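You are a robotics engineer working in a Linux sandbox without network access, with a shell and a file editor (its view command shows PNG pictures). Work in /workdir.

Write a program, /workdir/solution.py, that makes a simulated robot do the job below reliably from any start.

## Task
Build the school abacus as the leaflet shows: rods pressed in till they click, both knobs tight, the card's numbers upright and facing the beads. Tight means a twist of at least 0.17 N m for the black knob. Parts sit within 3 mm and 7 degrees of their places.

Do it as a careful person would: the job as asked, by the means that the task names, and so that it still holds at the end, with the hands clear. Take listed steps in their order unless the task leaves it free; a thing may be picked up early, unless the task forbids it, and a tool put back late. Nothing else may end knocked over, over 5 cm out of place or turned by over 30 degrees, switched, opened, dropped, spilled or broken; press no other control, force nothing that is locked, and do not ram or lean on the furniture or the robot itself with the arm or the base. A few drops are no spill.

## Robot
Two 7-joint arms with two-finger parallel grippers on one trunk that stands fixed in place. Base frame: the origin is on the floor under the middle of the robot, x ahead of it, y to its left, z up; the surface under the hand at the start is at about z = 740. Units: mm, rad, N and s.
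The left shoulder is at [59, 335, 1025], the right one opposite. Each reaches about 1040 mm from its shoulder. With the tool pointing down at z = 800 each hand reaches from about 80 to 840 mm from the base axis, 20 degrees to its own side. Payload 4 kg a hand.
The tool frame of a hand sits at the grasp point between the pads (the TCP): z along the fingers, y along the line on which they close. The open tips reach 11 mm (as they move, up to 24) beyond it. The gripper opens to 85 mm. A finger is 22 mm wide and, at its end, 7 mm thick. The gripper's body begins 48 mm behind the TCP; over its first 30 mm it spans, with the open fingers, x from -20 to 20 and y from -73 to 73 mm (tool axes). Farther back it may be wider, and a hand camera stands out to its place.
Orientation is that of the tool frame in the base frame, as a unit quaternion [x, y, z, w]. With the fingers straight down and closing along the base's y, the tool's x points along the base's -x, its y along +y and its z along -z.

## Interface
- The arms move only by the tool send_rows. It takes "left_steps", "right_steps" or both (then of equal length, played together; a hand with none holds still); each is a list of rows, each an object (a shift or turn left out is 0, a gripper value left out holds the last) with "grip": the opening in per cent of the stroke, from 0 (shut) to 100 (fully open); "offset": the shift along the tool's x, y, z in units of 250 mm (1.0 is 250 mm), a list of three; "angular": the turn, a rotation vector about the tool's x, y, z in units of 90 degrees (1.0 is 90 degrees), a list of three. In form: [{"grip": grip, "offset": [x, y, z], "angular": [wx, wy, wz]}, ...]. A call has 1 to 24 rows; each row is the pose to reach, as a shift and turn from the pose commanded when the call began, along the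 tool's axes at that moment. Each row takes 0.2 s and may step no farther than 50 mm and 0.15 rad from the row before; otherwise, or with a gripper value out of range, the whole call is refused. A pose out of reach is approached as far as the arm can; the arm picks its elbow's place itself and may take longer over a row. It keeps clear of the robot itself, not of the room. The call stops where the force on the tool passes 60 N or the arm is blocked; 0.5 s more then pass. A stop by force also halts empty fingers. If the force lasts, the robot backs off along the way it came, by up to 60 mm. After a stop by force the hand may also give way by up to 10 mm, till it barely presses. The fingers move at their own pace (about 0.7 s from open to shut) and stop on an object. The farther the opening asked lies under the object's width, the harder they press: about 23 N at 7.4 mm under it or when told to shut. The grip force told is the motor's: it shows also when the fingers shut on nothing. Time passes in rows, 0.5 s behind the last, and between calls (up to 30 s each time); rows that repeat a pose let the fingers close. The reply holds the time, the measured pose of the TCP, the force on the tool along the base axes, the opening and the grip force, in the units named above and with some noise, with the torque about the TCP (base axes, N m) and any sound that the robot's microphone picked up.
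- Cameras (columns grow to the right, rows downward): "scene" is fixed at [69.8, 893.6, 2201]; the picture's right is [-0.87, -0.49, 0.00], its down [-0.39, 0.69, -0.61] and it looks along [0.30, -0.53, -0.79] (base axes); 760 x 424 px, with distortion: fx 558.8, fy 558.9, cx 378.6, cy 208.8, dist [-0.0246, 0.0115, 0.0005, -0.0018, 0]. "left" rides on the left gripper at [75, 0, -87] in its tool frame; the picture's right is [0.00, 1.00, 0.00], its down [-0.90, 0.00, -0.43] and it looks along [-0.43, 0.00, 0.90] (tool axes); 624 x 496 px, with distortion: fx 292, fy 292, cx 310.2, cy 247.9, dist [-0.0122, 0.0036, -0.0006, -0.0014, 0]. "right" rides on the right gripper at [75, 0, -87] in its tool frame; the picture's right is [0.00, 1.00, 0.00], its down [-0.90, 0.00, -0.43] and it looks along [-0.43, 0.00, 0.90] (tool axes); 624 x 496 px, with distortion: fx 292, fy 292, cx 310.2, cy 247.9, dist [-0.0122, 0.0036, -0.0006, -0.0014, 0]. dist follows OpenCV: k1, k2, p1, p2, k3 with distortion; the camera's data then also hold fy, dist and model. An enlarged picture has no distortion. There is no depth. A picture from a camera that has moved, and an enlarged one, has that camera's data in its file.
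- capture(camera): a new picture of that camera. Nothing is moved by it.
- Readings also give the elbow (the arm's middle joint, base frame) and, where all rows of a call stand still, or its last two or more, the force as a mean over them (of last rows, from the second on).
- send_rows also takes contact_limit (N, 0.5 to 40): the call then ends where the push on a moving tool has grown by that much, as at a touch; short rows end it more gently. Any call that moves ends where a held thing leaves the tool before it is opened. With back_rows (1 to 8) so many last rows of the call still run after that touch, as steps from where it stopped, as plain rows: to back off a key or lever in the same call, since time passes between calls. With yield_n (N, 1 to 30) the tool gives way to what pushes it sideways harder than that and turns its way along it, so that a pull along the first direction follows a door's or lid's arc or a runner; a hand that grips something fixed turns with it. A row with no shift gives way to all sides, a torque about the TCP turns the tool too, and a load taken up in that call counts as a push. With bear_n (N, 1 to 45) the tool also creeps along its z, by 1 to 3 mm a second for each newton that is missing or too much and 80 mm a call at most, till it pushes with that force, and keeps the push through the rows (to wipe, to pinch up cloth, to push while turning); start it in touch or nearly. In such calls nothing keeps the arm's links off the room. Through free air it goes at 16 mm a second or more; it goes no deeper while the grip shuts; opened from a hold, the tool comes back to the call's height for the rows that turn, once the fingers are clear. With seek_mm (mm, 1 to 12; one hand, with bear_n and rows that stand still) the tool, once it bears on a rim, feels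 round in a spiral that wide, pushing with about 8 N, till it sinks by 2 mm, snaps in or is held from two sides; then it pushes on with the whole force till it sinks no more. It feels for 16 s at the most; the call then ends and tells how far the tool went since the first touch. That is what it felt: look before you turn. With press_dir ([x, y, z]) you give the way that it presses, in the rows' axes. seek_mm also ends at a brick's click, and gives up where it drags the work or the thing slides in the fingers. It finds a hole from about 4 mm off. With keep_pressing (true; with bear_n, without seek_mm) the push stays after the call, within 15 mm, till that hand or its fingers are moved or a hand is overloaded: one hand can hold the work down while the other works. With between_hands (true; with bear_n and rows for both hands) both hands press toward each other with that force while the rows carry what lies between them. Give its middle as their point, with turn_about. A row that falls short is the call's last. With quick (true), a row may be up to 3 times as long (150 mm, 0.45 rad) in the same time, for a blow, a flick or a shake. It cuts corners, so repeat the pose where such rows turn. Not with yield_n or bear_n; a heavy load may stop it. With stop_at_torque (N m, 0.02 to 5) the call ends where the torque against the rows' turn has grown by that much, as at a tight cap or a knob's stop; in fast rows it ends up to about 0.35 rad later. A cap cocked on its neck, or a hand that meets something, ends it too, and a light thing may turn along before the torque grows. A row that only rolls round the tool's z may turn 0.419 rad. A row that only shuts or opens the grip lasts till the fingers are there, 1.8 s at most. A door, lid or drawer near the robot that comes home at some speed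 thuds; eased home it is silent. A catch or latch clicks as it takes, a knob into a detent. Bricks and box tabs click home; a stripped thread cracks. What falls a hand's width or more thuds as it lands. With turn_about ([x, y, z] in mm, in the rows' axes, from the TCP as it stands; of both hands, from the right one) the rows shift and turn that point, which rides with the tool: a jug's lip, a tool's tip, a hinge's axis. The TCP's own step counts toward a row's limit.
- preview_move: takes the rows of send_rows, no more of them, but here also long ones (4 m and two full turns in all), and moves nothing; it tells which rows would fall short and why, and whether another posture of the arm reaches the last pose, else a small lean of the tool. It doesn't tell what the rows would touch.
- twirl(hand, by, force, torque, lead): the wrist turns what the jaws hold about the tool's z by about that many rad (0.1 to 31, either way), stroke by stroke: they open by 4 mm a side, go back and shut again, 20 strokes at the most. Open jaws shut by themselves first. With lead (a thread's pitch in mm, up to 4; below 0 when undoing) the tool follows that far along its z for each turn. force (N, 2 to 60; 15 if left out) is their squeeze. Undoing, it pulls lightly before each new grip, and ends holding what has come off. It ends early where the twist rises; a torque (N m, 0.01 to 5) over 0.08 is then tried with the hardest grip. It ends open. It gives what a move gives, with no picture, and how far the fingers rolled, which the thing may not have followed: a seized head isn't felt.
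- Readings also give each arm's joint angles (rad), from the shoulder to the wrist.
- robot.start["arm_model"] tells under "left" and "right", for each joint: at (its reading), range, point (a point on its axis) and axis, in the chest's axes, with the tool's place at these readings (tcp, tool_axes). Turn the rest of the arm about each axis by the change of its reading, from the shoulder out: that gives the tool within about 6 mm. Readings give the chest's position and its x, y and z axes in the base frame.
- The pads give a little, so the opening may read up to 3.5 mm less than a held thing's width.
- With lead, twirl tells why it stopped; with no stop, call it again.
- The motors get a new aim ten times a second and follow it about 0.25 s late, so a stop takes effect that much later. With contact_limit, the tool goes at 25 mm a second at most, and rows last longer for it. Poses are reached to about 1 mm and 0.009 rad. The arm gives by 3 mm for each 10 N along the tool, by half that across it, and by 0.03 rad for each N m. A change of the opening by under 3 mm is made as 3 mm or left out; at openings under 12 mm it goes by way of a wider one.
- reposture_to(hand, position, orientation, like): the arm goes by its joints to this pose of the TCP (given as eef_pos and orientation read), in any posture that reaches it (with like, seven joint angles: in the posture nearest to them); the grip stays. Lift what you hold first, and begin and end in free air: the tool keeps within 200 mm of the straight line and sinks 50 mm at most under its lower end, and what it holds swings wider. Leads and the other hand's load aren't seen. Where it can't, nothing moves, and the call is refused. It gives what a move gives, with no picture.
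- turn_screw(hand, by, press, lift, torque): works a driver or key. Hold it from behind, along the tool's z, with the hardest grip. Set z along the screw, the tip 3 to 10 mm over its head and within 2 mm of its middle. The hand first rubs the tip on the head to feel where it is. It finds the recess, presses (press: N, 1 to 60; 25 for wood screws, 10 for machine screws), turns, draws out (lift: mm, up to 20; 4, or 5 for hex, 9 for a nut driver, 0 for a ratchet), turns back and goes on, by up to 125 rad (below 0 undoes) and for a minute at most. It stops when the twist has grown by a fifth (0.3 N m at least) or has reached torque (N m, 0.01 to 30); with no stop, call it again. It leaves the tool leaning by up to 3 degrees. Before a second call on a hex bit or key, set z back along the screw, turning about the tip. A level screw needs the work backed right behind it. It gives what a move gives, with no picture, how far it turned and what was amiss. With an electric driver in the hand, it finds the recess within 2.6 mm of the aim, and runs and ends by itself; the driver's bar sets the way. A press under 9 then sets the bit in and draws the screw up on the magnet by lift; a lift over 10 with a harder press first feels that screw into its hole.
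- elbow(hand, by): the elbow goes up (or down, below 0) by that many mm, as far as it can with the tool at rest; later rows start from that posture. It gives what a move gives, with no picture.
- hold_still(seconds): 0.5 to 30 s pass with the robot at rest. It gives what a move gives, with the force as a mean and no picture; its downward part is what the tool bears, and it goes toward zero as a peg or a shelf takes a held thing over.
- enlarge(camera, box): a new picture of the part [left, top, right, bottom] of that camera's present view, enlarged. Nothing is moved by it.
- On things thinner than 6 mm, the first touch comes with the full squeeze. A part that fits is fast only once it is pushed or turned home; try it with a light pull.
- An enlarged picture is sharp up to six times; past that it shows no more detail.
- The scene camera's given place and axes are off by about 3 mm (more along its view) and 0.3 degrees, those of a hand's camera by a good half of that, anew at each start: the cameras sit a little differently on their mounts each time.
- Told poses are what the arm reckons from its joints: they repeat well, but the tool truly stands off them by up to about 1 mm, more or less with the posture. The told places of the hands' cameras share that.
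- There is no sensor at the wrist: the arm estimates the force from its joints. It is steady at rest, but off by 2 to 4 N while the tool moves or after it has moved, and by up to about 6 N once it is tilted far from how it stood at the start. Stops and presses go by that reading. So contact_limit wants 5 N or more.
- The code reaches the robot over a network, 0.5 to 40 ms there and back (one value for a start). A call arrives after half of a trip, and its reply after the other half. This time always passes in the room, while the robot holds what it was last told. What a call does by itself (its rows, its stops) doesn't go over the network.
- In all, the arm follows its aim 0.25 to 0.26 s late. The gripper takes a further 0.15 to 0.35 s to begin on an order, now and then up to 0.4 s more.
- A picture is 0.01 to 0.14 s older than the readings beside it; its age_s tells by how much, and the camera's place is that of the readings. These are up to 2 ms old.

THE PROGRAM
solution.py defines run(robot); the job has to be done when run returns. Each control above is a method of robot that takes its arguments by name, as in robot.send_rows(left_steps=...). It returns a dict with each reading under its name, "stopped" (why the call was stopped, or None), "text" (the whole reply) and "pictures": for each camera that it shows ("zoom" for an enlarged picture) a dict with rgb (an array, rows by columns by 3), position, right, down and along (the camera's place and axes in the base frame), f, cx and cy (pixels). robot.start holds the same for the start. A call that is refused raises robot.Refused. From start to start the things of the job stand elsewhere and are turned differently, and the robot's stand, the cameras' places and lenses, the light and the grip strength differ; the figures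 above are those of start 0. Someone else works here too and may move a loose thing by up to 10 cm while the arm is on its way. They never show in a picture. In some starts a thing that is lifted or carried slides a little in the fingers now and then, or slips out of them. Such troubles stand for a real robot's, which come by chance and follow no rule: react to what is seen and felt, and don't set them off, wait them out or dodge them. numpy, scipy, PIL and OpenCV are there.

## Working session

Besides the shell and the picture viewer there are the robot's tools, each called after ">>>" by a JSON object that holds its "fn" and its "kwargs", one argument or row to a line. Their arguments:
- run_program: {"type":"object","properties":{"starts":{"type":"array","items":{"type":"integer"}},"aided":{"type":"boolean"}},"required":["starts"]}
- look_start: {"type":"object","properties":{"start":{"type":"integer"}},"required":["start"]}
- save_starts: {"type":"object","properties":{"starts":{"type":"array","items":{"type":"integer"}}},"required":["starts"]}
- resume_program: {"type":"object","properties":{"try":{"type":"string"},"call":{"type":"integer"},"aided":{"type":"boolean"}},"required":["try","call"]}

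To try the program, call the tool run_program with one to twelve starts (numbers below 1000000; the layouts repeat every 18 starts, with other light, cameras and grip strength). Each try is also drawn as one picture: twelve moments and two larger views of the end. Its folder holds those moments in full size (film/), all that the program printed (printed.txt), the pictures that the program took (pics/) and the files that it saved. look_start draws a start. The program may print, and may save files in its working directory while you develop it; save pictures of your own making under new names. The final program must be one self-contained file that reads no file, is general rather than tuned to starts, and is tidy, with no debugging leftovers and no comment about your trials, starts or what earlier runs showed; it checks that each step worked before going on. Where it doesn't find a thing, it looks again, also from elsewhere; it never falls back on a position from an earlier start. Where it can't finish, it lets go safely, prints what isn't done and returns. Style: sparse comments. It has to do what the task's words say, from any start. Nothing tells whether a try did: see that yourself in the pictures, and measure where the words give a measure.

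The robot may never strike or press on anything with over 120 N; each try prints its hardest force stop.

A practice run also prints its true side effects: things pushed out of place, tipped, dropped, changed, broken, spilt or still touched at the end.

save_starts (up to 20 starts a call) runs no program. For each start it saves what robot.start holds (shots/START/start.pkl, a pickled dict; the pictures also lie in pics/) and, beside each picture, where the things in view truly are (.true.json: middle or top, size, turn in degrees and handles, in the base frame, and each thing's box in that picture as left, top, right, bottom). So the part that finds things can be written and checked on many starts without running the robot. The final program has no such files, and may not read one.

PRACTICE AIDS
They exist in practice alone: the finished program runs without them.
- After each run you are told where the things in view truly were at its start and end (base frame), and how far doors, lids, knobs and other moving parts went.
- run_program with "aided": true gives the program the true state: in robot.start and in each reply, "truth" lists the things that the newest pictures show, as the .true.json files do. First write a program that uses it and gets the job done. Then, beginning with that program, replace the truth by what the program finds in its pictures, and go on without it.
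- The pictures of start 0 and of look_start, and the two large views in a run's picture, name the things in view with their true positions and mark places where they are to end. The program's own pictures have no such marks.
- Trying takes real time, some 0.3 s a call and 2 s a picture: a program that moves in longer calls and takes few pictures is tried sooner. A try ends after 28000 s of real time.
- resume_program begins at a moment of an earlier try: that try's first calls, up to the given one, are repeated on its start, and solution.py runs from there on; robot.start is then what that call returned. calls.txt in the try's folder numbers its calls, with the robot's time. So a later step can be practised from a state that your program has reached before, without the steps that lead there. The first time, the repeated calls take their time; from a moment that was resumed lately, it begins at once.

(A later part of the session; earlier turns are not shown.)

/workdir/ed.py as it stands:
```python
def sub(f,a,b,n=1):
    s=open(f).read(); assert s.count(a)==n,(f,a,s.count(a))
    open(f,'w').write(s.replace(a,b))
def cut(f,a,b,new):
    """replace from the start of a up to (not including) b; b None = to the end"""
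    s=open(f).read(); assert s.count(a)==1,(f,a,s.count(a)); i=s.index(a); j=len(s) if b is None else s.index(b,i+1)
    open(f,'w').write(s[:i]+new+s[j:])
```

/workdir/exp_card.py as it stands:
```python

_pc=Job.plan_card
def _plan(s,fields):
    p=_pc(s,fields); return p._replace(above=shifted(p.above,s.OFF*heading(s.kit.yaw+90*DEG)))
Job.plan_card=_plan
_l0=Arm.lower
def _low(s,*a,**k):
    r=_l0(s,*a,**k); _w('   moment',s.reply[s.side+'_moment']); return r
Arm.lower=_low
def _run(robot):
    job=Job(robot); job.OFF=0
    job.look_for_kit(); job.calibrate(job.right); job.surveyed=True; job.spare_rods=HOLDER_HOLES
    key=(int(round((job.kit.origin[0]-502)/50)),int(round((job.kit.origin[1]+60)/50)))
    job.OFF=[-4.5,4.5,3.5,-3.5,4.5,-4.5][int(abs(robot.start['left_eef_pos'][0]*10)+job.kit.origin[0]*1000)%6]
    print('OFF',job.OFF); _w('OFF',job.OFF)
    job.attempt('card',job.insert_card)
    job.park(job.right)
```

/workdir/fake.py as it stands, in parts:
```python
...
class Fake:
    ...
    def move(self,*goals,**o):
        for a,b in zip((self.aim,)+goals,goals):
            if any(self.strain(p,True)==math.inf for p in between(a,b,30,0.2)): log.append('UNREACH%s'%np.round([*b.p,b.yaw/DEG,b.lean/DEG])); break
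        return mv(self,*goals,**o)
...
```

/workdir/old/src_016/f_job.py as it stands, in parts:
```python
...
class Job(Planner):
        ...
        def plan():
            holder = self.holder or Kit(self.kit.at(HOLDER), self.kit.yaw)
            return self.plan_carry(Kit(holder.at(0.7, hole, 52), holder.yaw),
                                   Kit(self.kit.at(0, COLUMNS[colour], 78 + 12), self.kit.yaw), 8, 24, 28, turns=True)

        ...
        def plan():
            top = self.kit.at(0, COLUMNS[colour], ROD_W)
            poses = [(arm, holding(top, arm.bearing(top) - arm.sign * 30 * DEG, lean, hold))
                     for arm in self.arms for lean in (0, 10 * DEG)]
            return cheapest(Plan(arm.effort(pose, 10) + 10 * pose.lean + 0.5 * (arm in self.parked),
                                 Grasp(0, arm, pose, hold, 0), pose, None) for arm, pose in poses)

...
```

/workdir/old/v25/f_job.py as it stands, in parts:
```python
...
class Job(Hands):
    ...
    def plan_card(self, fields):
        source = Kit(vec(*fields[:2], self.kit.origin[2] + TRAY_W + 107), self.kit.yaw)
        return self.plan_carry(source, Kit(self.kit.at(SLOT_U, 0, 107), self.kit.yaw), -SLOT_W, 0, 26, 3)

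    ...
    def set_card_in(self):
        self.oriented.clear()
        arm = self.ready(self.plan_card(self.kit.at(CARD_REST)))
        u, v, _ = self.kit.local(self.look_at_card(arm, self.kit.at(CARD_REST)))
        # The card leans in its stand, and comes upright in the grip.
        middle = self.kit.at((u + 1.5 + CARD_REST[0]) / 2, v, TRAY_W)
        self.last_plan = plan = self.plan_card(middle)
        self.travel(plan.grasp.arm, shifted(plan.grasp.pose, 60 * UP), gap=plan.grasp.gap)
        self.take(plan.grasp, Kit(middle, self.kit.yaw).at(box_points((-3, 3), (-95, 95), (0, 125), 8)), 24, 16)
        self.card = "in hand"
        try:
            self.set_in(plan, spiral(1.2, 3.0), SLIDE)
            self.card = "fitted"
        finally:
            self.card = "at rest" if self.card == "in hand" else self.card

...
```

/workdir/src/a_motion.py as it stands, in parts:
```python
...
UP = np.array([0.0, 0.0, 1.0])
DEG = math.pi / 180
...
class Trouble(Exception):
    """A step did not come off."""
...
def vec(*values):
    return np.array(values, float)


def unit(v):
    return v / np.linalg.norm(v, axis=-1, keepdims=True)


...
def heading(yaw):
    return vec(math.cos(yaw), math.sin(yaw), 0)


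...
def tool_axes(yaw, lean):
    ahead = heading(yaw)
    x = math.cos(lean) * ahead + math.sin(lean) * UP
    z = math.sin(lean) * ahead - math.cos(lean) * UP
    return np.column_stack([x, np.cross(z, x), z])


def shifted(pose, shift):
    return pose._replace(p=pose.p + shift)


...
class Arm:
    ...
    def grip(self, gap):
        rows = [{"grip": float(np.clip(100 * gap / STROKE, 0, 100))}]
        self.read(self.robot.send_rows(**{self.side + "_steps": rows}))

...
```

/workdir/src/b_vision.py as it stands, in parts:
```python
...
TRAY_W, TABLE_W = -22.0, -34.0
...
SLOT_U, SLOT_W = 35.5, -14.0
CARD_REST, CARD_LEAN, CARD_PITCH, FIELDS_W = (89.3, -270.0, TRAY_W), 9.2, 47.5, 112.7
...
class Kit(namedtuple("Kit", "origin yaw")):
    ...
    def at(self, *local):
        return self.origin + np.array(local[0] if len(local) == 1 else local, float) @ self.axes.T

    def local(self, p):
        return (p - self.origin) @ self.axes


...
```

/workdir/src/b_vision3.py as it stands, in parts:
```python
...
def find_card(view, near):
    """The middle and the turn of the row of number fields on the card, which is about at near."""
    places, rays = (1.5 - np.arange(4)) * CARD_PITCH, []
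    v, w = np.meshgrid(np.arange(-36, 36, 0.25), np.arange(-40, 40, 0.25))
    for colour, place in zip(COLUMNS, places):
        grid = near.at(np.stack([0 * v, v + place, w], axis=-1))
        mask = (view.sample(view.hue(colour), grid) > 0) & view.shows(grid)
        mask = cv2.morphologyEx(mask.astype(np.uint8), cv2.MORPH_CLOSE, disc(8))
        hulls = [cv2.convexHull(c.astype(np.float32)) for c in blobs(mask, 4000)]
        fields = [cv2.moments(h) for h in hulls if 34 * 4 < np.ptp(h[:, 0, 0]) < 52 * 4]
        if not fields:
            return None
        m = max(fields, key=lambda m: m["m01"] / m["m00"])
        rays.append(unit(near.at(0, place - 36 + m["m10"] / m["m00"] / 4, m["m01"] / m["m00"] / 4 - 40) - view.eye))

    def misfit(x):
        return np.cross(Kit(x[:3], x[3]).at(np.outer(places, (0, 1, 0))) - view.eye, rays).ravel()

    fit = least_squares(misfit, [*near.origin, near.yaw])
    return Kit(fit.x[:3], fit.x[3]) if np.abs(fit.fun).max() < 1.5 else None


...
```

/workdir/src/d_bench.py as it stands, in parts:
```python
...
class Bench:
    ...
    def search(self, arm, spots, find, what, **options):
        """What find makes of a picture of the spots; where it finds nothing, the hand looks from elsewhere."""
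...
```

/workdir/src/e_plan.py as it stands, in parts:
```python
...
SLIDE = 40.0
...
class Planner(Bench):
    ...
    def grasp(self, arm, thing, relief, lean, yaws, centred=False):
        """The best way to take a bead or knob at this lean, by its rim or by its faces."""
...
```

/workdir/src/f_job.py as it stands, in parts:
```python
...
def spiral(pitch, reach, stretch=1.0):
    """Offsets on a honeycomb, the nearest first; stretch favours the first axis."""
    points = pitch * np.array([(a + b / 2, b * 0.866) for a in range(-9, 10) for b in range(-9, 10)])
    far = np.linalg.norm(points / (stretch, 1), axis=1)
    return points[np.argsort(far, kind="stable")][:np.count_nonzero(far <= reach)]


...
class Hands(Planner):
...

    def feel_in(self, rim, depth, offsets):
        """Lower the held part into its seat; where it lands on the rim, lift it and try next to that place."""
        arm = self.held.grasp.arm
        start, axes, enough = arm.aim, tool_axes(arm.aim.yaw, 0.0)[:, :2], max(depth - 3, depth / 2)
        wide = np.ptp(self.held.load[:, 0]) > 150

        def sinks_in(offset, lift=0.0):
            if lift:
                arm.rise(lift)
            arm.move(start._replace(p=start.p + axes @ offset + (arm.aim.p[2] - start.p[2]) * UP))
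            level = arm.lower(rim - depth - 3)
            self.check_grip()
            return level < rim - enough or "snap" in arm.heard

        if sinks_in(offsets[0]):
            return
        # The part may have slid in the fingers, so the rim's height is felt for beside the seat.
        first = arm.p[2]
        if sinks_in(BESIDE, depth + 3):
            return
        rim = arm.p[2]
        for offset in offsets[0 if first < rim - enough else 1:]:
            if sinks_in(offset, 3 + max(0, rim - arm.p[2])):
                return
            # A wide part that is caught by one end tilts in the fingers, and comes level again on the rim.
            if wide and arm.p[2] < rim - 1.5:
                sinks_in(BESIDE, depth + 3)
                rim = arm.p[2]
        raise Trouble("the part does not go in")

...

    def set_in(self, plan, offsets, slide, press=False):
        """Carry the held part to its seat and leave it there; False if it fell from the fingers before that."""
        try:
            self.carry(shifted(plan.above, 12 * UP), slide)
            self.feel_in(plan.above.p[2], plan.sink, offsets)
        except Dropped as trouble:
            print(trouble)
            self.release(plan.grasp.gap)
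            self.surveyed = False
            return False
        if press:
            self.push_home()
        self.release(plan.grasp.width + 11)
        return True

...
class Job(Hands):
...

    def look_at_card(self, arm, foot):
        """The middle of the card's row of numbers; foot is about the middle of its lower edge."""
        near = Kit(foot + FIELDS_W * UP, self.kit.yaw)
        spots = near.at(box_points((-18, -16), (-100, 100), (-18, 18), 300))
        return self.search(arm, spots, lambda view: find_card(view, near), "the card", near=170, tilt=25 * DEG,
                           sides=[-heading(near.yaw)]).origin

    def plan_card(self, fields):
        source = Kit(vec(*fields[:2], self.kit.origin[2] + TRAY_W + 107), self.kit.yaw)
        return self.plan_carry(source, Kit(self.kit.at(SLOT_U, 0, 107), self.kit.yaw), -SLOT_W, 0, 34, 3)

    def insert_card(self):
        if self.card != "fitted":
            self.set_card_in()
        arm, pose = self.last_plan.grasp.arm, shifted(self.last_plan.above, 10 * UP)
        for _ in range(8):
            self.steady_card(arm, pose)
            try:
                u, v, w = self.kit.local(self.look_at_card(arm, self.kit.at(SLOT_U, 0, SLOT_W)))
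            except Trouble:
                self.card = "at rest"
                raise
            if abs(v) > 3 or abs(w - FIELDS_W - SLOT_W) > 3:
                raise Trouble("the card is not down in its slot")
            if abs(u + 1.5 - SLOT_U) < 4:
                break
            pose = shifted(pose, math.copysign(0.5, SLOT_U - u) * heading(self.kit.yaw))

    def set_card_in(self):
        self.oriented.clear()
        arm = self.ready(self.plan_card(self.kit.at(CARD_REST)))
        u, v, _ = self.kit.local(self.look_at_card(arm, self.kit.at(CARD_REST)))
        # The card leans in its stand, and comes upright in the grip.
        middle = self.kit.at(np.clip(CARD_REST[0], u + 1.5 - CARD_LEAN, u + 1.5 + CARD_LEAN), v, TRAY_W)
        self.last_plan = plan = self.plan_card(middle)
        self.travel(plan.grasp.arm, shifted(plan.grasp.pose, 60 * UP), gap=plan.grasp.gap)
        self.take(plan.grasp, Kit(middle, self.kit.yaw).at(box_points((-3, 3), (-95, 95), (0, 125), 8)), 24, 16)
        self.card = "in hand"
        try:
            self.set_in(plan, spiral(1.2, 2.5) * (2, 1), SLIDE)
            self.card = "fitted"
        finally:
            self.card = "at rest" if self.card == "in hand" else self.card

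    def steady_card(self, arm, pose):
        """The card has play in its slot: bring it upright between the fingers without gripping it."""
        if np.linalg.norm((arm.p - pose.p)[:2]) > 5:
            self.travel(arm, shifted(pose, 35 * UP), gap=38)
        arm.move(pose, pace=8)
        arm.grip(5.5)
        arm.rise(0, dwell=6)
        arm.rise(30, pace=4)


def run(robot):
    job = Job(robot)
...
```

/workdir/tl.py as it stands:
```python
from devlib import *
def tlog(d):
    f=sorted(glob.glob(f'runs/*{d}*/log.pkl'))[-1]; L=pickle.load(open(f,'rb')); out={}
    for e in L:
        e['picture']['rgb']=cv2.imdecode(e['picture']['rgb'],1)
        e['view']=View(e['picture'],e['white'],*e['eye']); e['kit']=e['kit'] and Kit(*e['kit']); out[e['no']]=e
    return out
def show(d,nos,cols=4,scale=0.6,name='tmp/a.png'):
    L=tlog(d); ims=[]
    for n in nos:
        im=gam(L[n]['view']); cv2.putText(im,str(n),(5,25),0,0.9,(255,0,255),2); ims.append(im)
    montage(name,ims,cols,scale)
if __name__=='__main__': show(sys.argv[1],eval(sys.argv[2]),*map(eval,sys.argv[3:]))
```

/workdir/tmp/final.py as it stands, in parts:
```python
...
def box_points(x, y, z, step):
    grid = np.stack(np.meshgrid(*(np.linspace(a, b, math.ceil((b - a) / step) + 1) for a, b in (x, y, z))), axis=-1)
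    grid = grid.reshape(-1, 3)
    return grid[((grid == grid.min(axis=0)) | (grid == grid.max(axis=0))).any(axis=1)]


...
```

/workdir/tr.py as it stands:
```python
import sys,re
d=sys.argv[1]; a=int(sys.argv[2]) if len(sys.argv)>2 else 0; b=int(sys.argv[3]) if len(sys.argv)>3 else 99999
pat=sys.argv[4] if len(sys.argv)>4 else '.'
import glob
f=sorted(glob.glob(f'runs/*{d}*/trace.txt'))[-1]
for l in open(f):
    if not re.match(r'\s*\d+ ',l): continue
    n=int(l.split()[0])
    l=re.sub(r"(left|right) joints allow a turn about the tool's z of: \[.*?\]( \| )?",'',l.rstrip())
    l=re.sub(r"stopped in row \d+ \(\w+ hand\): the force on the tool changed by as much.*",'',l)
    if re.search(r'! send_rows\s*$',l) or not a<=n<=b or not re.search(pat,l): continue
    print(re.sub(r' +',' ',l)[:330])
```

```bash
cd /workdir && for s in 120 122 119; do echo == $s;  python tr.py 031_start$s 0 130 'OFF|find_card|take|grip|lower|feel_in' | cut -c1-130 | head -34; done
```

```text
== 120
 10 15 OFF -4.5
 14 19 find_card pic14 -> K(92.1 -270.9 90.4) -0.10
 15 23 take G[r c9.3 (89.3 -270.9 85.0) y90 l20 hold[0. 0. 0.] gap34] . 24 16
 17 28 grip = 0 -> 2.8 at (89.2 -270.6 85.1) F[ 0. -0.3 -0.7]
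 19 32 feel_in 880.86 14.00 .
 23 41 lower = (35.6 -4.4 106.5) z880.4 (asked 863.9) F[-1. 0.4 1.1] gap2.8
 27 48 lower = (41.7 -4.4 107.0) z880.9 (asked 863.9) F[-1. -1.1 -0.2] gap2.8
 32 55 lower = (35.9 -4.8 104.1) z878.0 (asked 863.9) F[ 0.1 -1.7 -0.3] gap2.8
 36 61 lower = (42.4 -4.9 107.3) z881.2 (asked 863.9) F[ 0.3 -1.2 0.5] gap2.8
 40 66 lower = (34.7 -5.0 103.3) z877.2 (asked 864.2) F[-0.1 -1.2 -0.5] gap2.8
 44 72 lower = (41.4 -5.4 107.8) z881.7 (asked 864.2) F[-0.9 -0.5 -0.1] gap2.8
 49 79 lower = (35.7 -3.0 103.0) z876.9 (asked 864.7) F[-2.2 -1.2 0.8] gap2.8
 53 85 lower = (42.6 -3.8 107.5) z881.4 (asked 864.7) F[-0.5 -2.5 1.4] gap2.8
 57 90 lower = (34.7 -4.0 103.0) z876.9 (asked 864.4) F[-0.4 -2.6 -0.6] gap2.8
 61 96 lower = (41.6 -4.7 108.2) z882.1 (asked 864.4) F[-0.6 -0.8 0.3] gap2.8
 66 104 lower = (35.0 -6.7 101.5) z875.4 (asked 865.1) F[ 0.3 -0.9 -0.8] gap2.8
 70 109 lower = (42.6 -5.2 109.4) z883.3 (asked 865.1) F[-0.7 -1.6 0.1] gap2.8
 74 115 lower = (34.4 -1.2 100.9) z874.8 (asked 866.3) F[-1.5 -0.5 1.1] gap2.8
 78 120 lower = (42.8 -5.1 110.4) z884.3 (asked 866.3) F[-1.2 -1.4 1.3] gap2.8
 82 126 lower = (37.3 -4.2 110.4) z884.3 (asked 867.3) F[-0.4 -0.8 0.1] gap2.8
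 86 131 lower = (33.2 -4.6 110.6) z884.5 (asked 867.3) F[-0.3 -0.1 1.1] gap2.8
 90 138 lower = (35.6 -8.3 100.6) z874.5 (asked 867.3) F[-1.3 -0.9 1.3] gap2.8
 94 143 lower = (43.0 -4.2 110.0) z883.9 (asked 867.3) F[-1.2 -1. 0.4] gap2.8
 99 152 lower = (34.0 -7.6 99.4) z873.3 (asked 866.9) F[-1. -1.6 -0.7] gap2.8
 103 159 lower = (41.9 -5.2 110.5) z884.4 (asked 866.9) F[-0.9 -0.8 0.6] gap2.8
 107 165 lower = (36.0 -0.9 99.4) z873.3 (asked 867.4) F[-1.7 -1.8 -1.6] gap2.8
 107 165 feel_in = (36.0 -0.9 99.4)
 108 166 grip = 14 -> 14.0 at (35.9 -0.9 99.2) F[-1.4 -2.2 -1.8]
 110 168 grip = 5.5 -> 6.0 at (35.4 -4.7 116.6) F[-2. -1.4 -2.1]
 114 176 find_card pic114 -> K(22.5 -0.8 105.1) 1.95
 117 185 grip = 5.5 -> 6.0 at (35.4 -4.5 116.0) F[-0.6 -1.8 -1. ]
 121 193 find_card pic121 -> None
 123 194 find_card pic123 -> K(32.8 -0.2 105.5) 2.30
 126 201 grip = 5.5 -> 6.0 at (35.4 -4.4 116.1) F[-0.8 -0.3 -1.3]
== 122
 10 14 OFF -4.5
 14 18 find_card pic14 -> K(91.5 -270.7 91.0) -0.10
 15 22 take G[r c11.6 (89.3 -270.7 85.0) y90 l40 hold[0. 0. 0.] gap34] . 24 16
 17 27 grip = 0 -> 2.7 at (89.1 -270.7 84.8) F[-0.5 0.8 0.9]
 19 31 feel_in 880.79 14.00 .
 24 44 lower = (35.8 -5.0 103.8) z877.6 (asked 863.8) F[ 0.1 0.4 -0.1] gap2.7
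 28 50 lower = (41.9 -4.7 106.9) z880.7 (asked 863.8) F[0. 1.7 2.4] gap2.7
 32 56 lower = (35.5 -5.5 102.5) z876.3 (asked 863.7) F[-1. 1.2 1.8] gap2.7
 36 63 lower = (42.3 -4.7 107.5) z881.3 (asked 863.7) F[-1.8 -0.2 1.1] gap2.7
 39 66 lower = (33.9 -4.6 108.4) z882.2 (asked 864.3) F[-1.3 0.5 1.6] gap2.7
 43 72 lower = (36.0 -3.8 102.2) z876.0 (asked 864.3) F[-1.4 0.2 0. ] gap2.7
 47 78 lower = (42.1 -4.7 107.9) z881.7 (asked 864.3) F[-0.5 -1.3 1.9] gap2.7
 51 83 lower = (34.5 -2.7 102.2) z876.0 (asked 864.7) F[-1.5 0.9 2.2] gap2.7
 55 89 lower = (42.1 -4.8 107.6) z881.4 (asked 864.7) F[-0.5 -1.5 0.7] gap2.7
 59 95 lower = (35.4 -6.8 101.7) z875.5 (asked 864.4) F[-2.3 0.1 1.6] gap2.7
 63 100 lower = (41.4 -4.8 108.5) z882.3 (asked 864.4) F[-1.5 -0.5 1.3] gap2.7
 68 107 lower = (34.6 -1.4 101.5) z875.3 (asked 865.3) F[-2.1 1.3 2.2] gap2.7
 72 113 lower = (41.8 -5.0 108.5) z882.3 (asked 865.3) F[-0.7 -0.6 1.3] gap2.7
 76 118 lower = (38.1 -4.1 109.4) z883.2 (asked 865.3) F[-0.5 -0.6 -0.2] gap2.7
 80 122 lower = (33.3 -4.8 108.9) z882.7 (asked 865.3) F[-1.5 1.1 2. ] gap2.7
 84 128 lower = (37.3 -7.8 109.3) z883.1 (asked 865.3) F[0.4 2. 2.3] gap2.7
 88 133 lower = (34.2 -8.1 101.8) z875.6 (asked 865.3) F[-0.9 1.1 2.3] gap2.7
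 92 139 lower = (42.2 -4.8 108.5) z882.3 (asked 865.3) F[-0.6 1.2 0.5] gap2.7
 96 145 lower = (35.2 -0.9 101.3) z875.1 (asked 865.3) F[-2.7 0.1 1.7] gap2.7
 100 150 lower = (42.3 -4.5 107.9) z881.7 (asked 865.3) F[ 0.2 0.7 -0.4] gap2.7
 105 158 lower = (34.8 -0.7 99.0) z872.8 (asked 864.7) F[-1.6 2.3 1.1] gap2.7
 109 163 lower = (42.1 -4.5 110.1) z883.9 (asked 864.7) F[-2.3 0.7 1.7] gap2.7
 114 170 lower = (36.9 -6.7 110.3) z884.1 (asked 866.9) F[-0.2 -0.4 0.8] gap2.7
 118 176 lower = (33.9 -7.1 99.8) z873.6 (asked 866.9) F[0.9 1.3 1.9] gap2.7
 122 181 lower = (42.3 -5.0 110.4) z884.2 (asked 866.9) F[-0.9 0.9 0.1] gap2.7
 126 186 lower = (37.5 -3.2 109.7) z883.5 (asked 867.2) F[-0.7 0.4 2.3] gap2.7
 130 192 lower = (33.6 -0.6 98.7) z872.5 (asked 867.2) F[-0.9 2.1 8.1] gap2.7
 130 192 feel_in = (33.6 -0.6 98.7)
== 119
 10 16 OFF 4.5
 14 20 find_card pic14 -> K(91.2 -270.3 91.1) -0.04
 15 25 take G[r c9.3 (89.3 -270.3 85.0) y90 l20 hold[0. 0. 0.] gap34] . 24 16
 17 29 grip = 0 -> 2.8 at (89.1 -270.5 85.5) F[-1.4 2.5 0.6]
 19 33 feel_in 881.42 14.00 .
 24 45 lower = (35.6 4.3 100.5) z874.9 (asked 864.4) F[1.5 0.6 3.1] gap2.8
 28 51 lower = (41.9 4.7 106.4) z880.8 (asked 864.4) F[1.3 1. 1.8] gap2.8
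 32 57 lower = (35.9 3.1 99.4) z873.8 (asked 863.8) F[ 0.2 0.5 -0.3] gap2.8
 36 62 lower = (41.9 4.5 105.8) z880.2 (asked 863.8) F[-1.6 2.1 3.4] gap2.8
 40 68 lower = (35.2 2.9 98.9) z873.3 (asked 863.2) F[-1. 1.8 -0.2] gap2.8
 44 74 lower = (42.2 4.7 105.2) z879.6 (asked 863.2) F[0.3 1.7 4.3] gap2.8
 49 81 lower = (35.9 6.1 101.8) z876.2 (asked 862.6) F[-0.6 0.8 3.7] gap2.8
 54 88 lower = (42.4 4.0 104.5) z878.9 (asked 862.6) F[-1.4 0.7 2.8] gap2.8
 58 94 lower = (35.0 6.1 97.9) z872.3 (asked 861.9) F[-0.3 2.7 3.4] gap2.8
 62 100 lower = (42.1 4.9 103.8) z878.2 (asked 861.9) F[-1.7 0.7 2.9] gap2.8
 65 104 lower = (35.4 2.3 90.0) z864.4 (asked 861.2) F[1. 0.4 6.1] gap2.8
 65 104 feel_in = (35.4 2.3 90.0)
 66 106 grip = 14 -> 14.0 at (35.3 2.3 90.0) F[1.7 1.2 1.8]
 68 109 grip = 5.5 -> 6.0 at (35.0 4.2 117.0) F[-1.9 0.5 0.3]
 72 118 find_card pic72 -> K(43.0 1.6 98.4) 0.04
 75 126 grip = 5.5 -> 6.0 at (34.3 5.0 117.0) F[0.2 2.7 1.7]
 79 136 find_card pic79 -> K(32.4 1.6 99.0) 0.08
```

```bash
cd /workdir && cp old/v25/f_job.py src/f_job.py && python - <<'E'
from ed import *
f='src/f_job.py'
sub(f,'''    def feel_in(self, rim, depth, offsets):
        """Lower the held part into its seat; where it lands on the rim, lift it and try next to that place."""
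        arm = self.held.grasp.arm
        start, axes, enough = arm.aim, tool_axes(arm.aim.yaw, 0.0)[:, :2], max(depth - 3, depth / 2)
''','''    def feel_in(self, rim, depth, offsets, enough=None):
        """Lower the held part into its seat; where it lands on the rim, lift it and try next to that place."""
        arm, enough = self.held.grasp.arm, enough or max(depth - 3, depth / 2)
        start, axes = arm.aim, tool_axes(arm.aim.yaw, 0.0)[:, :2]
''')
sub(f,'''    def set_in(self, plan, offsets, slide, press=False):''','''    def set_in(self, plan, offsets, slide, press=False, enough=None):''')
sub(f,'''            self.feel_in(plan.above.p[2], plan.sink, offsets)''','''            self.feel_in(plan.above.p[2], plan.sink, offsets, enough)''')
sub(f,'''        middle = self.kit.at((u + 1.5 + CARD_REST[0]) / 2, v, TRAY_W)
''','''        middle = self.kit.at(np.clip(CARD_REST[0], u + 1.5 - CARD_LEAN, u + 1.5 + CARD_LEAN), v, TRAY_W)
''')
sub(f,'''-SLOT_W, 0, 26, 3)''','''-SLOT_W, 0, 34, 3)''')
sub(f,'''self.set_in(plan, spiral(1.2, 3.0), SLIDE)''','''self.set_in(plan, spiral(1.2, 3.0), SLIDE, enough=3)''')
cut(f,'''    def look_at_card(self''','''    def plan_card(self''','''    def look_at_card(self, arm, foot):
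        """The middle of the card's row of numbers in the kit's frame, and the row's slope."""
        near = Kit(self.kit.at(foot) + FIELDS_W * UP, self.kit.yaw)
        spots = near.at(box_points((-18, -16), (-100, 100), (-18, 18), 300))
        middle, slope = self.search(arm, spots, lambda view: find_card(view, near), "the card", near=170,
                                    tilt=25 * DEG, sides=[-heading(near.yaw)])
        return *self.kit.local(middle), slope

''')
cut(f,'''    def insert_card(self''','''    def set_card_in(self''','''    def insert_card(self):
        if self.card != "fitted":
            self.set_card_in()
        arm, pose, slide = self.last_plan.grasp.arm, shifted(self.last_plan.above, 10 * UP), 0.0
        for _ in range(10):
            self.steady_card(arm, pose, slide)
            try:
                u, v, w, slope = self.look_at_card(arm, (SLOT_U, 0, SLOT_W))
            except Trouble:
                self.card = "at rest"
                raise
            # Where one end rests on the slot's end, the card has to slide toward its lower end.
            slide = -v - math.copysign(10, slope) if abs(slope) > 0.04 else 0.0
            if abs(u + 1.5 - SLOT_U) > 4:
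                pose = shifted(pose, math.copysign(0.5, SLOT_U - u) * heading(self.kit.yaw))
            elif not slide:
                break
        if abs(v) > 3.5 or abs(w - FIELDS_W - SLOT_W) > 3:
            raise Trouble("the card is not down in its slot")

''')
sub(f,'''        u, v, _ = self.kit.local(self.look_at_card(arm, self.kit.at(CARD_REST)))''','''        u, v, *_ = self.look_at_card(arm, CARD_REST)''')
sub(f,'''    def steady_card(self, arm, pose):
        """The card has play in its slot: bring it upright between the fingers without gripping it."""
''','''    def steady_card(self, arm, pose, slide):
        """The card has play in its slot: slide it along by so much, and bring it upright between loose fingers."""
''')
sub(f,'''        arm.move(pose, pace=8)
        arm.grip(5.5)
''','''        arm.move(pose, pace=8)
        if slide:
            arm.grip(0)
            arm.move(shifted(pose, self.kit.axes @ (0, slide, 1.5)), pace=2, contact_limit=6)
            arm.grip(14)
        arm.grip(5.5)
''')
f='src/b_vision3.py'
sub(f,'The middle and the turn of the row of number fields','The middle and the slope of the row of number fields')
sub(f,'''        return np.cross(Kit(x[:3], x[3]).at(np.outer(places, (0, 1, 0))) - view.eye, rays).ravel()

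    fit = least_squares(misfit, [*near.origin, near.yaw])
    return Kit(fit.x[:3], fit.x[3]) if np.abs(fit.fun).max() < 1.5 else None
''','''        return np.cross(Kit(x[:3], near.yaw).at(np.outer(places, unit(vec(0, 1, x[3])))) - view.eye, rays).ravel()

    fit = least_squares(misfit, [*near.origin, 0.0])
    return (fit.x[:3], fit.x[3]) if np.abs(fit.fun).max() < 1.5 else None
''')
E
cat > t_card.py <<'E'
from fake import *
from tl import tlog
for d in ['031_start120','031_start122','030_start112','029_start108','029_start113','029_start116','029_start124','024_start96']:
    L=tlog(d); out=[]
    for n,e in L.items():
        for note in e['notes']:
            if note[0]=='find_card':
                near=Kit(np.array(note[1][1][0]),note[1][1][1]); r=find_card(e['view'],near)
                out.append('%d %s'%(n,None if r is None else '%s s%.3f'%(e['kit'].local(r[0]).round(1),r[1])))
    print(d,' | '.join(out[:7]))
E
python t_card.py
```

```text
031_start120 14 [  92.2 -271.    90.3] s0.002 | 114 [ 22.2   0.6 105.5] s-0.077 | 121 None | 123 [ 32.5   0.8 106. ] s-0.076 | 130 [ 22.4   0.6 105.3] s-0.074 | 137 None | 139 [ 33.    0.9 105.6] s-0.074
031_start122 14 [  91.5 -270.7   91. ] s0.001 | 137 [ 31.8   0.8 105.6] s-0.076 | 144 [ 31.7   0.9 105.8] s-0.076 | 151 [ 31.6   1.1 105.8] s-0.076 | 158 [ 31.7   1.3 105.6] s-0.077 | 165 [ 31.5   1.1 105.7] s-0.076 | 172 [ 34.    1.1 105.5] s-0.076
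030_start112 15 [  91.  -269.7   91.2] s0.000 | 94 [ 32.9  -2.4 106.1] s-0.077 | 101 [ 32.8  -2.5 106. ] s-0.078 | 108 [ 32.8  -2.4 106.1] s-0.077 | 115 [ 33.1  -2.3 105.9] s-0.078 | 122 [ 32.7  -2.1 105.4] s-0.077 | 129 [ 33.4  -2.2 106.5] s-0.077
029_start108 501 [  96.2 -270.6   90.4] s0.005 | 516 [23.2  0.9 99.3] s-0.004 | 523 [43.8  1.  98.6] s0.001 | 530 [33.1  1.1 98.9] s0.000
029_start113 487 [  96.7 -270.2   91.4] s-0.001 | 502 [23.2  0.9 99.2] s-0.007 | 509 [33.8  0.8 99.1] s0.000
029_start116 439 [  97.5 -269.1   90.5] s-0.004 | 455 [32.8  0.4 98.7] s-0.000
029_start124 412 [  97.4 -269.5   90.3] s-0.009 | 426 [23.1 -0.3 98.7] s-0.005 | 436 [34.  -0.3 98.8] s-0.000
024_start96 512 [  96.9 -269.4   91.3] s-0.003 | 527 [32.9  0.7 99.6] s-0.002
```

```bash
cd /workdir && python - <<'E'
from ed import *
f='src/f_job.py'
sub(f,'''            # Where one end rests on the slot's end, the card has to slide toward its lower end.
            slide = -v - math.copysign(10, slope) if abs(slope) > 0.04 else 0.0
''','''            # A card that slopes rests with one end on the slot's end.
            slide = -(v + FIELDS_W * slope) if abs(slope) > 0.04 else 0.0
''')
E
cat src/*.py trace.py exp_card.py > solution.py
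```

```text
(no output)
```

>>> {"fn": "run_program", "kwargs": {
  "starts": [112,119,120,122,110,109]
}}

```text
start 112: the program ran to its end; ended at 117 s after 65 calls; force stops 0; side effects: none; picture: runs/032_start112/film.png
truly, at the start (base frame, mm): red bead middle [457.0, 233.0, 753.0], turned 77.0 degrees; red bead middle [779.0, 383.0, 747.0], turned -178.0 degrees; red bead middle [453.0, 478.0, 747.0], turned 68.0 degrees; yellow bead middle [701.0, 66.0, 759.0], turned 171.0 degrees; yellow bead middle [694.0, 188.0, 759.0], turned 83.0 degrees; green bead middle [732.0, 395.0, 759.0], turned 32.0 degrees; green bead middle [454.0, 121.0, 747.0], turned 28.0 degrees; green bead middle [584.0, 374.0, 759.0], turned -81.0 degrees; green bead middle [696.0, 464.0, 759.0], turned -54.0 degrees; blue bead middle [648.0, 383.0, 759.0], turned -97.0 degrees; blue bead middle [451.0, 315.0, 747.0], turned -56.0 degrees; top rail middle [510.0, 90.0, 765.0], turned -90.0 degrees; number card middle [693.0, -180.0, 814.0], turned -90.0 degrees; steel rod middle [516.0, -111.0, 798.0], turned -90.0 degrees; steel rod middle [516.0, -157.0, 798.0], turned -90.0 degrees; steel rod middle [516.0, -204.0, 798.0], turned -90.0 degrees
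truly, at the end (base frame, mm): red bead middle [457.0, 233.0, 753.0], turned 77.0 degrees; red bead middle [779.0, 383.0, 747.0], turned -178.0 degrees; red bead middle [453.0, 478.0, 747.0], turned 68.0 degrees; yellow bead middle [701.0, 66.0, 759.0], turned 171.0 degrees; yellow bead middle [694.0, 188.0, 759.0], turned 83.0 degrees; green bead middle [732.0, 395.0, 759.0], turned 32.0 degrees; green bead middle [454.0, 121.0, 747.0], turned 28.0 degrees; green bead middle [584.0, 374.0, 759.0], turned -80.0 degrees; green bead middle [696.0, 464.0, 759.0], turned -54.0 degrees; blue bead middle [648.0, 383.0, 759.0], turned -96.0 degrees; blue bead middle [451.0, 315.0, 747.0], turned -56.0 degrees; top rail middle [510.0, 90.0, 765.0], turned -90.0 degrees; number card middle [637.0, 89.0, 822.0], turned -90.0 degrees; black knob middle [516.0, -327.0, 749.0], turned -78.0 degrees
OFF 4.5
real 335 sim 116.8 calls 65

start 119: the program ran to its end; ended at 81 s after 41 calls; force stops 0; side effects: none; picture: runs/032_start119/film.png
truly, at the start (base frame, mm): red bead middle [716.0, 107.0, 759.0], turned 83.0 degrees; red bead middle [729.0, 390.0, 759.0], turned 166.0 degrees; red bead middle [449.0, 220.0, 747.0], turned -1.0 degrees; yellow bead middle [749.0, 58.0, 759.0], turned -168.0 degrees; yellow bead middle [457.0, 328.0, 753.0], turned -84.0 degrees; green bead middle [793.0, 353.0, 747.0], turned 54.0 degrees; green bead middle [595.0, 298.0, 759.0], turned 66.0 degrees; green bead middle [716.0, 186.0, 759.0], turned -158.0 degrees; green bead middle [484.0, 441.0, 747.0], turned -108.0 degrees; blue bead middle [531.0, 352.0, 759.0], turned -6.0 degrees; blue bead middle [442.0, 122.0, 747.0], turned 94.0 degrees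; top rail middle [510.0, 40.0, 765.0], turned -90.0 degrees; number card middle [693.0, -230.0, 814.0], turned -90.0 degrees; steel rod middle [517.0, -161.0, 798.0], turned -90.0 degrees; steel rod middle [517.0, -207.0, 798.0], turned -90.0 degrees; steel rod middle [517.0, -254.0, 798.0], turned -90.0 degrees
truly, at the end (base frame, mm): red bead middle [716.0, 107.0, 759.0], turned 83.0 degrees; red bead middle [729.0, 390.0, 759.0], turned 166.0 degrees; red bead middle [449.0, 220.0, 747.0], turned -1.0 degrees; yellow bead middle [749.0, 58.0, 759.0], turned -168.0 degrees; yellow bead middle [457.0, 328.0, 753.0], turned -84.0 degrees; green bead middle [793.0, 353.0, 747.0], turned 54.0 degrees; green bead middle [595.0, 298.0, 759.0], turned 66.0 degrees; green bead middle [716.0, 186.0, 759.0], turned -158.0 degrees; green bead middle [484.0, 441.0, 747.0], turned -108.0 degrees; blue bead middle [531.0, 352.0, 759.0], turned -6.0 degrees; blue bead middle [442.0, 122.0, 747.0], turned 94.0 degrees; top rail middle [510.0, 40.0, 765.0], turned -90.0 degrees; number card middle [637.0, 39.0, 822.0], turned -90.0 degrees; steel rod middle [517.0, -161.0, 798.0], turned -90.0 degrees; steel rod middle [517.0, -207.0, 798.0], turned -90.0 degrees; steel rod middle [517.0, -254.0, 798.0], turned -90.0 degrees
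OFF 4.5
real 178 sim 81.3 calls 41

start 120: the program ran to its end; ended at 117 s after 75 calls; force stops 0; side effects: none; picture: runs/032_start120/film.png
truly, at the start (base frame, mm): red bead middle [707.0, 263.0, 759.0], turned 39.0 degrees; red bead middle [720.0, 323.0, 759.0], turned -132.0 degrees; red bead middle [589.0, 348.0, 759.0], turned 121.0 degrees; yellow bead middle [520.0, 254.0, 759.0], turned 76.0 degrees; yellow bead middle [668.0, 357.0, 759.0], turned -46.0 degrees; green bead middle [772.0, 349.0, 747.0], turned 83.0 degrees; green bead middle [497.0, 498.0, 747.0], turned 124.0 degrees; green bead middle [599.0, 402.0, 759.0], turned 57.0 degrees; green bead middle [458.0, 275.0, 752.0], turned 4.0 degrees; blue bead middle [703.0, 160.0, 759.0], turned -109.0 degrees; blue bead middle [621.0, 504.0, 747.0], turned -46.0 degrees; top rail middle [510.0, 90.0, 765.0], turned -90.0 degrees; number card middle [693.0, -180.0, 814.0], turned -90.0 degrees; steel rod middle [516.0, -111.0, 798.0], turned -90.0 degrees; steel rod middle [516.0, -157.0, 798.0], turned -90.0 degrees; steel rod middle [516.0, -204.0, 798.0], turned -90.0 degrees
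truly, at the end (base frame, mm): red bead middle [707.0, 263.0, 759.0], turned 39.0 degrees; red bead middle [720.0, 323.0, 759.0], turned -132.0 degrees; red bead middle [589.0, 348.0, 759.0], turned 121.0 degrees; yellow bead middle [520.0, 254.0, 759.0], turned 76.0 degrees; yellow bead middle [668.0, 357.0, 759.0], turned -46.0 degrees; green bead middle [772.0, 349.0, 747.0], turned 83.0 degrees; green bead middle [497.0, 498.0, 747.0], turned 124.0 degrees; green bead middle [599.0, 402.0, 759.0], turned 57.0 degrees; green bead middle [458.0, 275.0, 752.0], turned 6.0 degrees; blue bead middle [703.0, 160.0, 759.0], turned -109.0 degrees; blue bead middle [621.0, 504.0, 747.0], turned -46.0 degrees; top rail middle [510.0, 90.0, 765.0], turned -90.0 degrees; number card middle [637.0, 91.0, 822.0], turned -90.0 degrees
OFF 3.5
real 372 sim 117.0 calls 75

start 122: the program ran to its end; ended at 136 s after 77 calls; force stops 0; side effects: none; picture: runs/032_start122/film.png
truly, at the start (base frame, mm): red bead middle [741.0, 300.0, 759.0], turned -54.0 degrees; red bead middle [839.0, 382.0, 747.0], turned 44.0 degrees; red bead middle [535.0, 367.0, 759.0], turned 88.0 degrees; yellow bead middle [504.0, 92.0, 753.0], turned 101.0 degrees; yellow bead middle [641.0, 450.0, 759.0], turned -92.0 degrees; green bead middle [772.0, 404.0, 759.0], turned -93.0 degrees; green bead middle [808.0, 162.0, 753.0], turned -76.0 degrees; green bead middle [733.0, 227.0, 759.0], turned -53.0 degrees; green bead middle [814.0, 216.0, 747.0], turned 151.0 degrees; blue bead middle [777.0, 105.0, 759.0], turned -118.0 degrees; blue bead middle [560.0, 469.0, 759.0], turned 108.0 degrees; top rail middle [560.0, 90.0, 765.0], turned -90.0 degrees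; number card middle [743.0, -180.0, 814.0], turned -90.0 degrees; steel rod middle [567.0, -111.0, 798.0], turned -90.0 degrees; steel rod middle [567.0, -157.0, 798.0], turned -90.0 degrees; steel rod middle [567.0, -204.0, 798.0], turned -90.0 degrees
truly, at the end (base frame, mm): red bead middle [741.0, 300.0, 759.0], turned -54.0 degrees; red bead middle [839.0, 382.0, 747.0], turned 44.0 degrees; red bead middle [535.0, 367.0, 759.0], turned 88.0 degrees; yellow bead middle [504.0, 92.0, 753.0], turned 101.0 degrees; yellow bead middle [641.0, 450.0, 759.0], turned -92.0 degrees; green bead middle [772.0, 404.0, 759.0], turned -93.0 degrees; green bead middle [808.0, 162.0, 753.0], turned -76.0 degrees; green bead middle [733.0, 227.0, 759.0], turned -53.0 degrees; green bead middle [814.0, 216.0, 747.0], turned 151.0 degrees; blue bead middle [777.0, 105.0, 759.0], turned -118.0 degrees; blue bead middle [560.0, 469.0, 759.0], turned 108.0 degrees; top rail middle [560.0, 90.0, 765.0], turned -90.0 degrees; number card middle [687.0, 92.0, 822.0], turned -90.0 degrees; steel rod middle [567.0, -111.0, 798.0], turned -90.0 degrees; steel rod middle [567.0, -251.0, 798.0], turned -90.0 degrees; black knob middle [708.0, -205.0, 761.0], turned -164.0 degrees
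OFF 4.5
real 375 sim 135.8 calls 77

start 110: the program ran to its end; ended at 118 s after 60 calls; force stops 0; side effects: none; picture: runs/032_start110/film.png
truly, at the start (base frame, mm): red bead middle [664.0, 239.0, 747.0], turned -116.0 degrees; red bead middle [627.0, 408.0, 759.0], turned 25.0 degrees; red bead middle [515.0, 487.0, 747.0], turned 7.0 degrees; yellow bead middle [386.0, 329.0, 759.0], turned 150.0 degrees; yellow bead middle [578.0, 490.0, 747.0], turned -120.0 degrees; green bead middle [627.0, 495.0, 747.0], turned -166.0 degrees; green bead middle [348.0, 126.0, 747.0], turned 18.0 degrees; green bead middle [623.0, 102.0, 759.0], turned 69.0 degrees; green bead middle [614.0, 238.0, 759.0], turned 6.0 degrees; blue bead middle [607.0, 173.0, 759.0], turned -44.0 degrees; blue bead middle [545.0, 263.0, 759.0], turned -22.0 degrees; top rail middle [410.0, 90.0, 765.0], turned -90.0 degrees; number card middle [593.0, -180.0, 814.0], turned -90.0 degrees; steel rod middle [417.0, -111.0, 798.0], turned -90.0 degrees; steel rod middle [417.0, -157.0, 798.0], turned -90.0 degrees; steel rod middle [417.0, -204.0, 798.0], turned -90.0 degrees
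truly, at the end (base frame, mm): red bead middle [664.0, 239.0, 747.0], turned -116.0 degrees; red bead middle [627.0, 408.0, 759.0], turned 25.0 degrees; red bead middle [515.0, 487.0, 747.0], turned 7.0 degrees; yellow bead middle [386.0, 329.0, 759.0], turned 150.0 degrees; yellow bead middle [578.0, 490.0, 747.0], turned -120.0 degrees; green bead middle [627.0, 495.0, 747.0], turned -166.0 degrees; green bead middle [348.0, 126.0, 747.0], turned 18.0 degrees; green bead middle [623.0, 102.0, 759.0], turned 69.0 degrees; green bead middle [614.0, 238.0, 759.0], turned 6.0 degrees; blue bead middle [607.0, 173.0, 759.0], turned -44.0 degrees; blue bead middle [545.0, 263.0, 759.0], turned -22.0 degrees; top rail middle [410.0, 90.0, 765.0], turned -90.0 degrees; number card middle [537.0, 89.0, 822.0], turned -90.0 degrees; steel rod middle [417.0, -111.0, 798.0], turned -90.0 degrees; steel rod middle [417.0, -157.0, 798.0], turned -90.0 degrees; steel rod middle [417.0, -204.0, 798.0], turned -90.0 degrees
OFF 3.5
real 280 sim 118.4 calls 60

start 109: the program ran to its end; ended at 89 s after 48 calls; force stops 0; side effects: none; picture: runs/032_start109/film.png
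truly, at the start (base frame, mm): red bead middle [548.0, 156.0, 759.0], turned -8.0 degrees; red bead middle [781.0, 230.0, 747.0], turned -179.0 degrees; red bead middle [485.0, 365.0, 747.0], turned -101.0 degrees; yellow bead middle [599.0, 346.0, 747.0], turned 136.0 degrees; yellow bead middle [496.0, 175.0, 759.0], turned 156.0 degrees; green bead middle [731.0, 313.0, 759.0], turned -148.0 degrees; green bead middle [492.0, 292.0, 759.0], turned -46.0 degrees; green bead middle [650.0, 366.0, 747.0], turned -119.0 degrees; green bead middle [721.0, 63.0, 759.0], turned 87.0 degrees; blue bead middle [720.0, -68.0, 759.0], turned -62.0 degrees; blue bead middle [690.0, 154.0, 759.0], turned -23.0 degrees; top rail middle [510.0, -60.0, 765.0], turned -90.0 degrees; number card middle [693.0, -330.0, 814.0], turned -90.0 degrees; steel rod middle [517.0, -261.0, 798.0], turned -90.0 degrees; steel rod middle [517.0, -307.0, 798.0], turned -90.0 degrees; steel rod middle [517.0, -354.0, 798.0], turned -90.0 degrees
truly, at the end (base frame, mm): red bead middle [548.0, 156.0, 759.0], turned -8.0 degrees; red bead middle [781.0, 230.0, 747.0], turned -179.0 degrees; red bead middle [485.0, 365.0, 747.0], turned -101.0 degrees; yellow bead middle [599.0, 346.0, 747.0], turned 136.0 degrees; yellow bead middle [496.0, 175.0, 759.0], turned 156.0 degrees; green bead middle [731.0, 313.0, 759.0], turned -148.0 degrees; green bead middle [492.0, 292.0, 759.0], turned -46.0 degrees; green bead middle [650.0, 366.0, 747.0], turned -119.0 degrees; green bead middle [721.0, 63.0, 759.0], turned 87.0 degrees; blue bead middle [720.0, -68.0, 759.0], turned -62.0 degrees; blue bead middle [690.0, 154.0, 759.0], turned -23.0 degrees; top rail middle [510.0, -60.0, 765.0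], turned -90.0 degrees; number card middle [637.0, -59.0, 822.0], turned -90.0 degrees; steel rod middle [517.0, -261.0, 798.0], turned -90.0 degrees; steel rod middle [517.0, -307.0, 798.0], turned -90.0 degrees; steel rod middle [517.0, -354.0, 798.0], turned -90.0 degrees
OFF -4.5
real 207 sim 89.1 calls 48
```

```bash
cd /workdir && for s in 112 120 122 110; do echo == $s;  python tr.py 032_start$s 0 130 'OFF|grip = (0|5)|lower|feel_in|XX' | cut -c1-100 | head -24; done; sed -i "s/for d in \[.*\]:/for d in sys.argv[1:]:/; s/out\[:7\]/out/" t_card.py; python t_card.py 032_start112 032_start120 032_start122 032_start110 032_start119 032_start109
```

```text
== 112
 11 21 OFF 4.5
 18 35 grip = 0 -> 2.9 at (89.2 -269.6 85.1) F[ 0.4 -0.1 0.2]
 20 40 feel_in 880.87 14.00 . 3
 25 51 lower = (35.0 5.5 104.6) z878.5 (asked 863.9) F[ 0.2 -0.2 -0.5] gap2.9
 29 58 lower = (42.2 4.0 106.6) z880.5 (asked 863.9) F[ 0.1 -2.4 0.3] gap2.9
 33 63 lower = (36.1 3.2 106.0) z879.9 (asked 863.5) F[ 0.3 -2.2 -1.8] gap2.9
 37 67 lower = (34.8 4.2 106.7) z880.6 (asked 863.5) F[-1.1 -1.1 -0.2] gap2.9
 42 74 lower = (36.4 4.6 103.8) z877.7 (asked 863.5) F[-0.7 -2.1 -1.5] gap2.9
 47 82 lower = (35.0 5.1 101.6) z875.5 (asked 863.5) F[-1.1 -1.2 -1.1] gap2.9
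 47 82 feel_in = (35.0 5.1 101.6)
 50 86 grip = 5.5 -> 6.0 at (34.8 4.9 116.2) F[-1. -0.6 -0.6]
 57 101 grip = 0 -> 2.9 at (35.4 4.6 116.5) F[-0.6 -0.8 -0.4]
 60 104 grip = 5.5 -> 6.0 at (35.2 -4.3 118.0) F[ 0.5 -1.3 0. ]
== 120
 10 14 OFF 3.5
 17 28 grip = 0 -> 2.8 at (89.6 -270.3 84.9) F[-1.6 -1.1 -1.4]
 19 32 feel_in 881.06 14.00 . 3
 23 42 lower = (36.0 3.1 105.5) z879.6 (asked 864.1) F[-0.5 -1. 0.3] gap2.8
 27 49 lower = (41.6 3.8 107.2) z881.3 (asked 864.1) F[-0.4 -0.8 -0.1] gap2.8
 31 54 lower = (36.6 3.1 105.8) z879.9 (asked 864.3) F[-1.4 -0.5 0.8] gap2.8
 35 59 lower = (34.4 2.7 105.7) z879.8 (asked 864.3) F[-0.6 -1.2 1.2] gap2.8
 39 64 lower = (36.7 3.8 106.3) z880.4 (asked 864.3) F[-1.7 -1.3 0.5] gap2.8
 43 68 lower = (34.3 4.0 106.2) z880.3 (asked 864.3) F[-1.2 -0.6 -0.8] gap2.8
 47 74 lower = (35.4 3.1 106.0) z880.1 (asked 864.3) F[-1.8 -1.4 0.6] gap2.8
 51 78 lower = (35.0 5.2 106.1) z880.2 (asked 864.3) F[ 0. -1.1 0.9] gap2.8
 55 83 lower = (37.6 3.7 107.0) z881.1 (asked 864.3) F[-0.2 -1.1 0.2] gap2.8
 60 90 lower = (34.4 3.4 105.6) z879.7 (asked 864.3) F[ 0. -1.3 -0.1] gap2.8
 65 99 lower = (35.4 1.5 93.0) z867.1 (asked 864.3) F[-1.1 -0.2 2.2] gap2.8
 65 99 feel_in = (35.4 1.5 93.0)
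 68 103 grip = 5.5 -> 6.0 at (36.3 3.1 114.7) F[-0.2 -1.2 -0.8]
== 122
 10 14 OFF 4.5
 17 28 grip = 0 -> 2.7 at (89.7 -269.9 84.8) F[-2. 1.6 1.1]
 19 32 feel_in 880.93 14.00 . 3
 23 42 lower = (36.1 4.0 105.6) z879.5 (asked 863.9) F[-1.1 -0.1 1.9] gap2.7
 27 48 lower = (42.3 4.7 107.1) z881.0 (asked 863.9) F[-0.6 0.7 1.7] gap2.7
 32 54 lower = (36.3 4.0 105.5) z879.4 (asked 864.0) F[ 0.1 -0.7 1.3] gap2.7
 36 59 lower = (34.4 4.4 106.1) z880.0 (asked 864.0) F[-1.2 0.6 0.1] gap2.7
 40 64 lower = (37.2 5.1 106.9) z880.8 (asked 864.0) F[-1.5 0.4 0.9] gap2.7
 44 68 lower = (34.6 4.7 106.3) z880.2 (asked 864.0) F[-0.4 1. 2.4] gap2.7
 48 75 lower = (35.7 3.0 93.1) z867.0 (asked 864.0) F[ 0.2 -0.1 3.5] gap2.7
 48 75 feel_in = (35.7 3.0 93.1)
 51 78 grip = 5.5 -> 6.1 at (35.1 4.5 114.1) F[-1.3 0.3 -0.6]
 58 94 grip = 5.5 -> 6.1 at (36.0 4.6 116.8) F[-1.3 0.8 1.3]
 65 109 grip = 5.5 -> 6.1 at (36.0 4.7 117.0) F[-1.3 0.7 -0.2]
 72 124 grip = 5.5 -> 6.1 at (36.2 4.1 116.6) F[-0.6 1.7 2.3]
== 110
 11 20 OFF 3.5
 18 32 grip = 0 -> 2.8 at (88.9 -269.4 84.6) F[-0.6 -1.1 -0.6]
 20 36 feel_in 881.01 14.00 . 3
 28 53 lower = (36.0 3.0 99.0) z873.0 (asked 864.0) F[ 0.2 -0.8 0.6] gap2.8
 28 53 feel_in = (36.0 3.0 99.0)
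 31 57 grip = 5.5 -> 6.0 at (34.8 4.0 117.3) F[ 0.8 -1.1 -0.3]
 38 72 grip = 0 -> 2.8 at (35.6 3.9 117.0) F[ 1. -1.4 -0.7]
 41 76 grip = 5.5 -> 6.0 at (35.9 -6.4 118.1) F[ 0.3 -0.6 -1. ]
 48 91 grip = 5.5 -> 6.0 at (36.2 3.4 116.8) F[ 0.8 -1.6 1.1]
 55 106 grip = 5.5 -> 6.0 at (36.4 3.6 116.4) F[ 0.6 -1.1 0.6]
032_start112 15 [  92.  -270.1   90.5] s-0.001 | 54 [ 32.7   1.  105.6] s0.074 | 64 [33.3 -1.4 98.8] s-0.001
032_start120 14 [  91.7 -270.3   90.5] s0.002 | 72 None | 74 [32.9  1.1 98.5] s0.005
032_start122 14 [  91.6 -270.2   90.9] s-0.000 | 55 [27.4  2.2 98.9] s-0.002 | 62 [43.3  2.1 98.1] s-0.001 | 69 [23.   2.1 98.6] s-0.005 | 76 [33.2  2.3 99.1] s-0.001
032_start110 15 [  91.1 -269.4   90.7] s-0.001 | 35 [ 33.1   1.  105.4] s0.082 | 45 [29.9 -0.9 99. ] s0.000 | 52 [22.5 -0.9 99.4] s-0.000 | 59 [33.5 -0.9 98.9] s-0.000
032_start119 14 [  91.6 -269.9   90.5] s-0.001 | 30 [ 32.9   2.1 105.8] s0.079 | 40 [33.1 -1.2 98.7] s-0.002
032_start109 14 [  90.6 -270.3   90.2] s0.003 | 30 [ 32.3  -2.4 105.4] s-0.076 | 40 [42.7  1.  98.8] s0.002 | 47 [32.   1.2 98.8] s0.002
```

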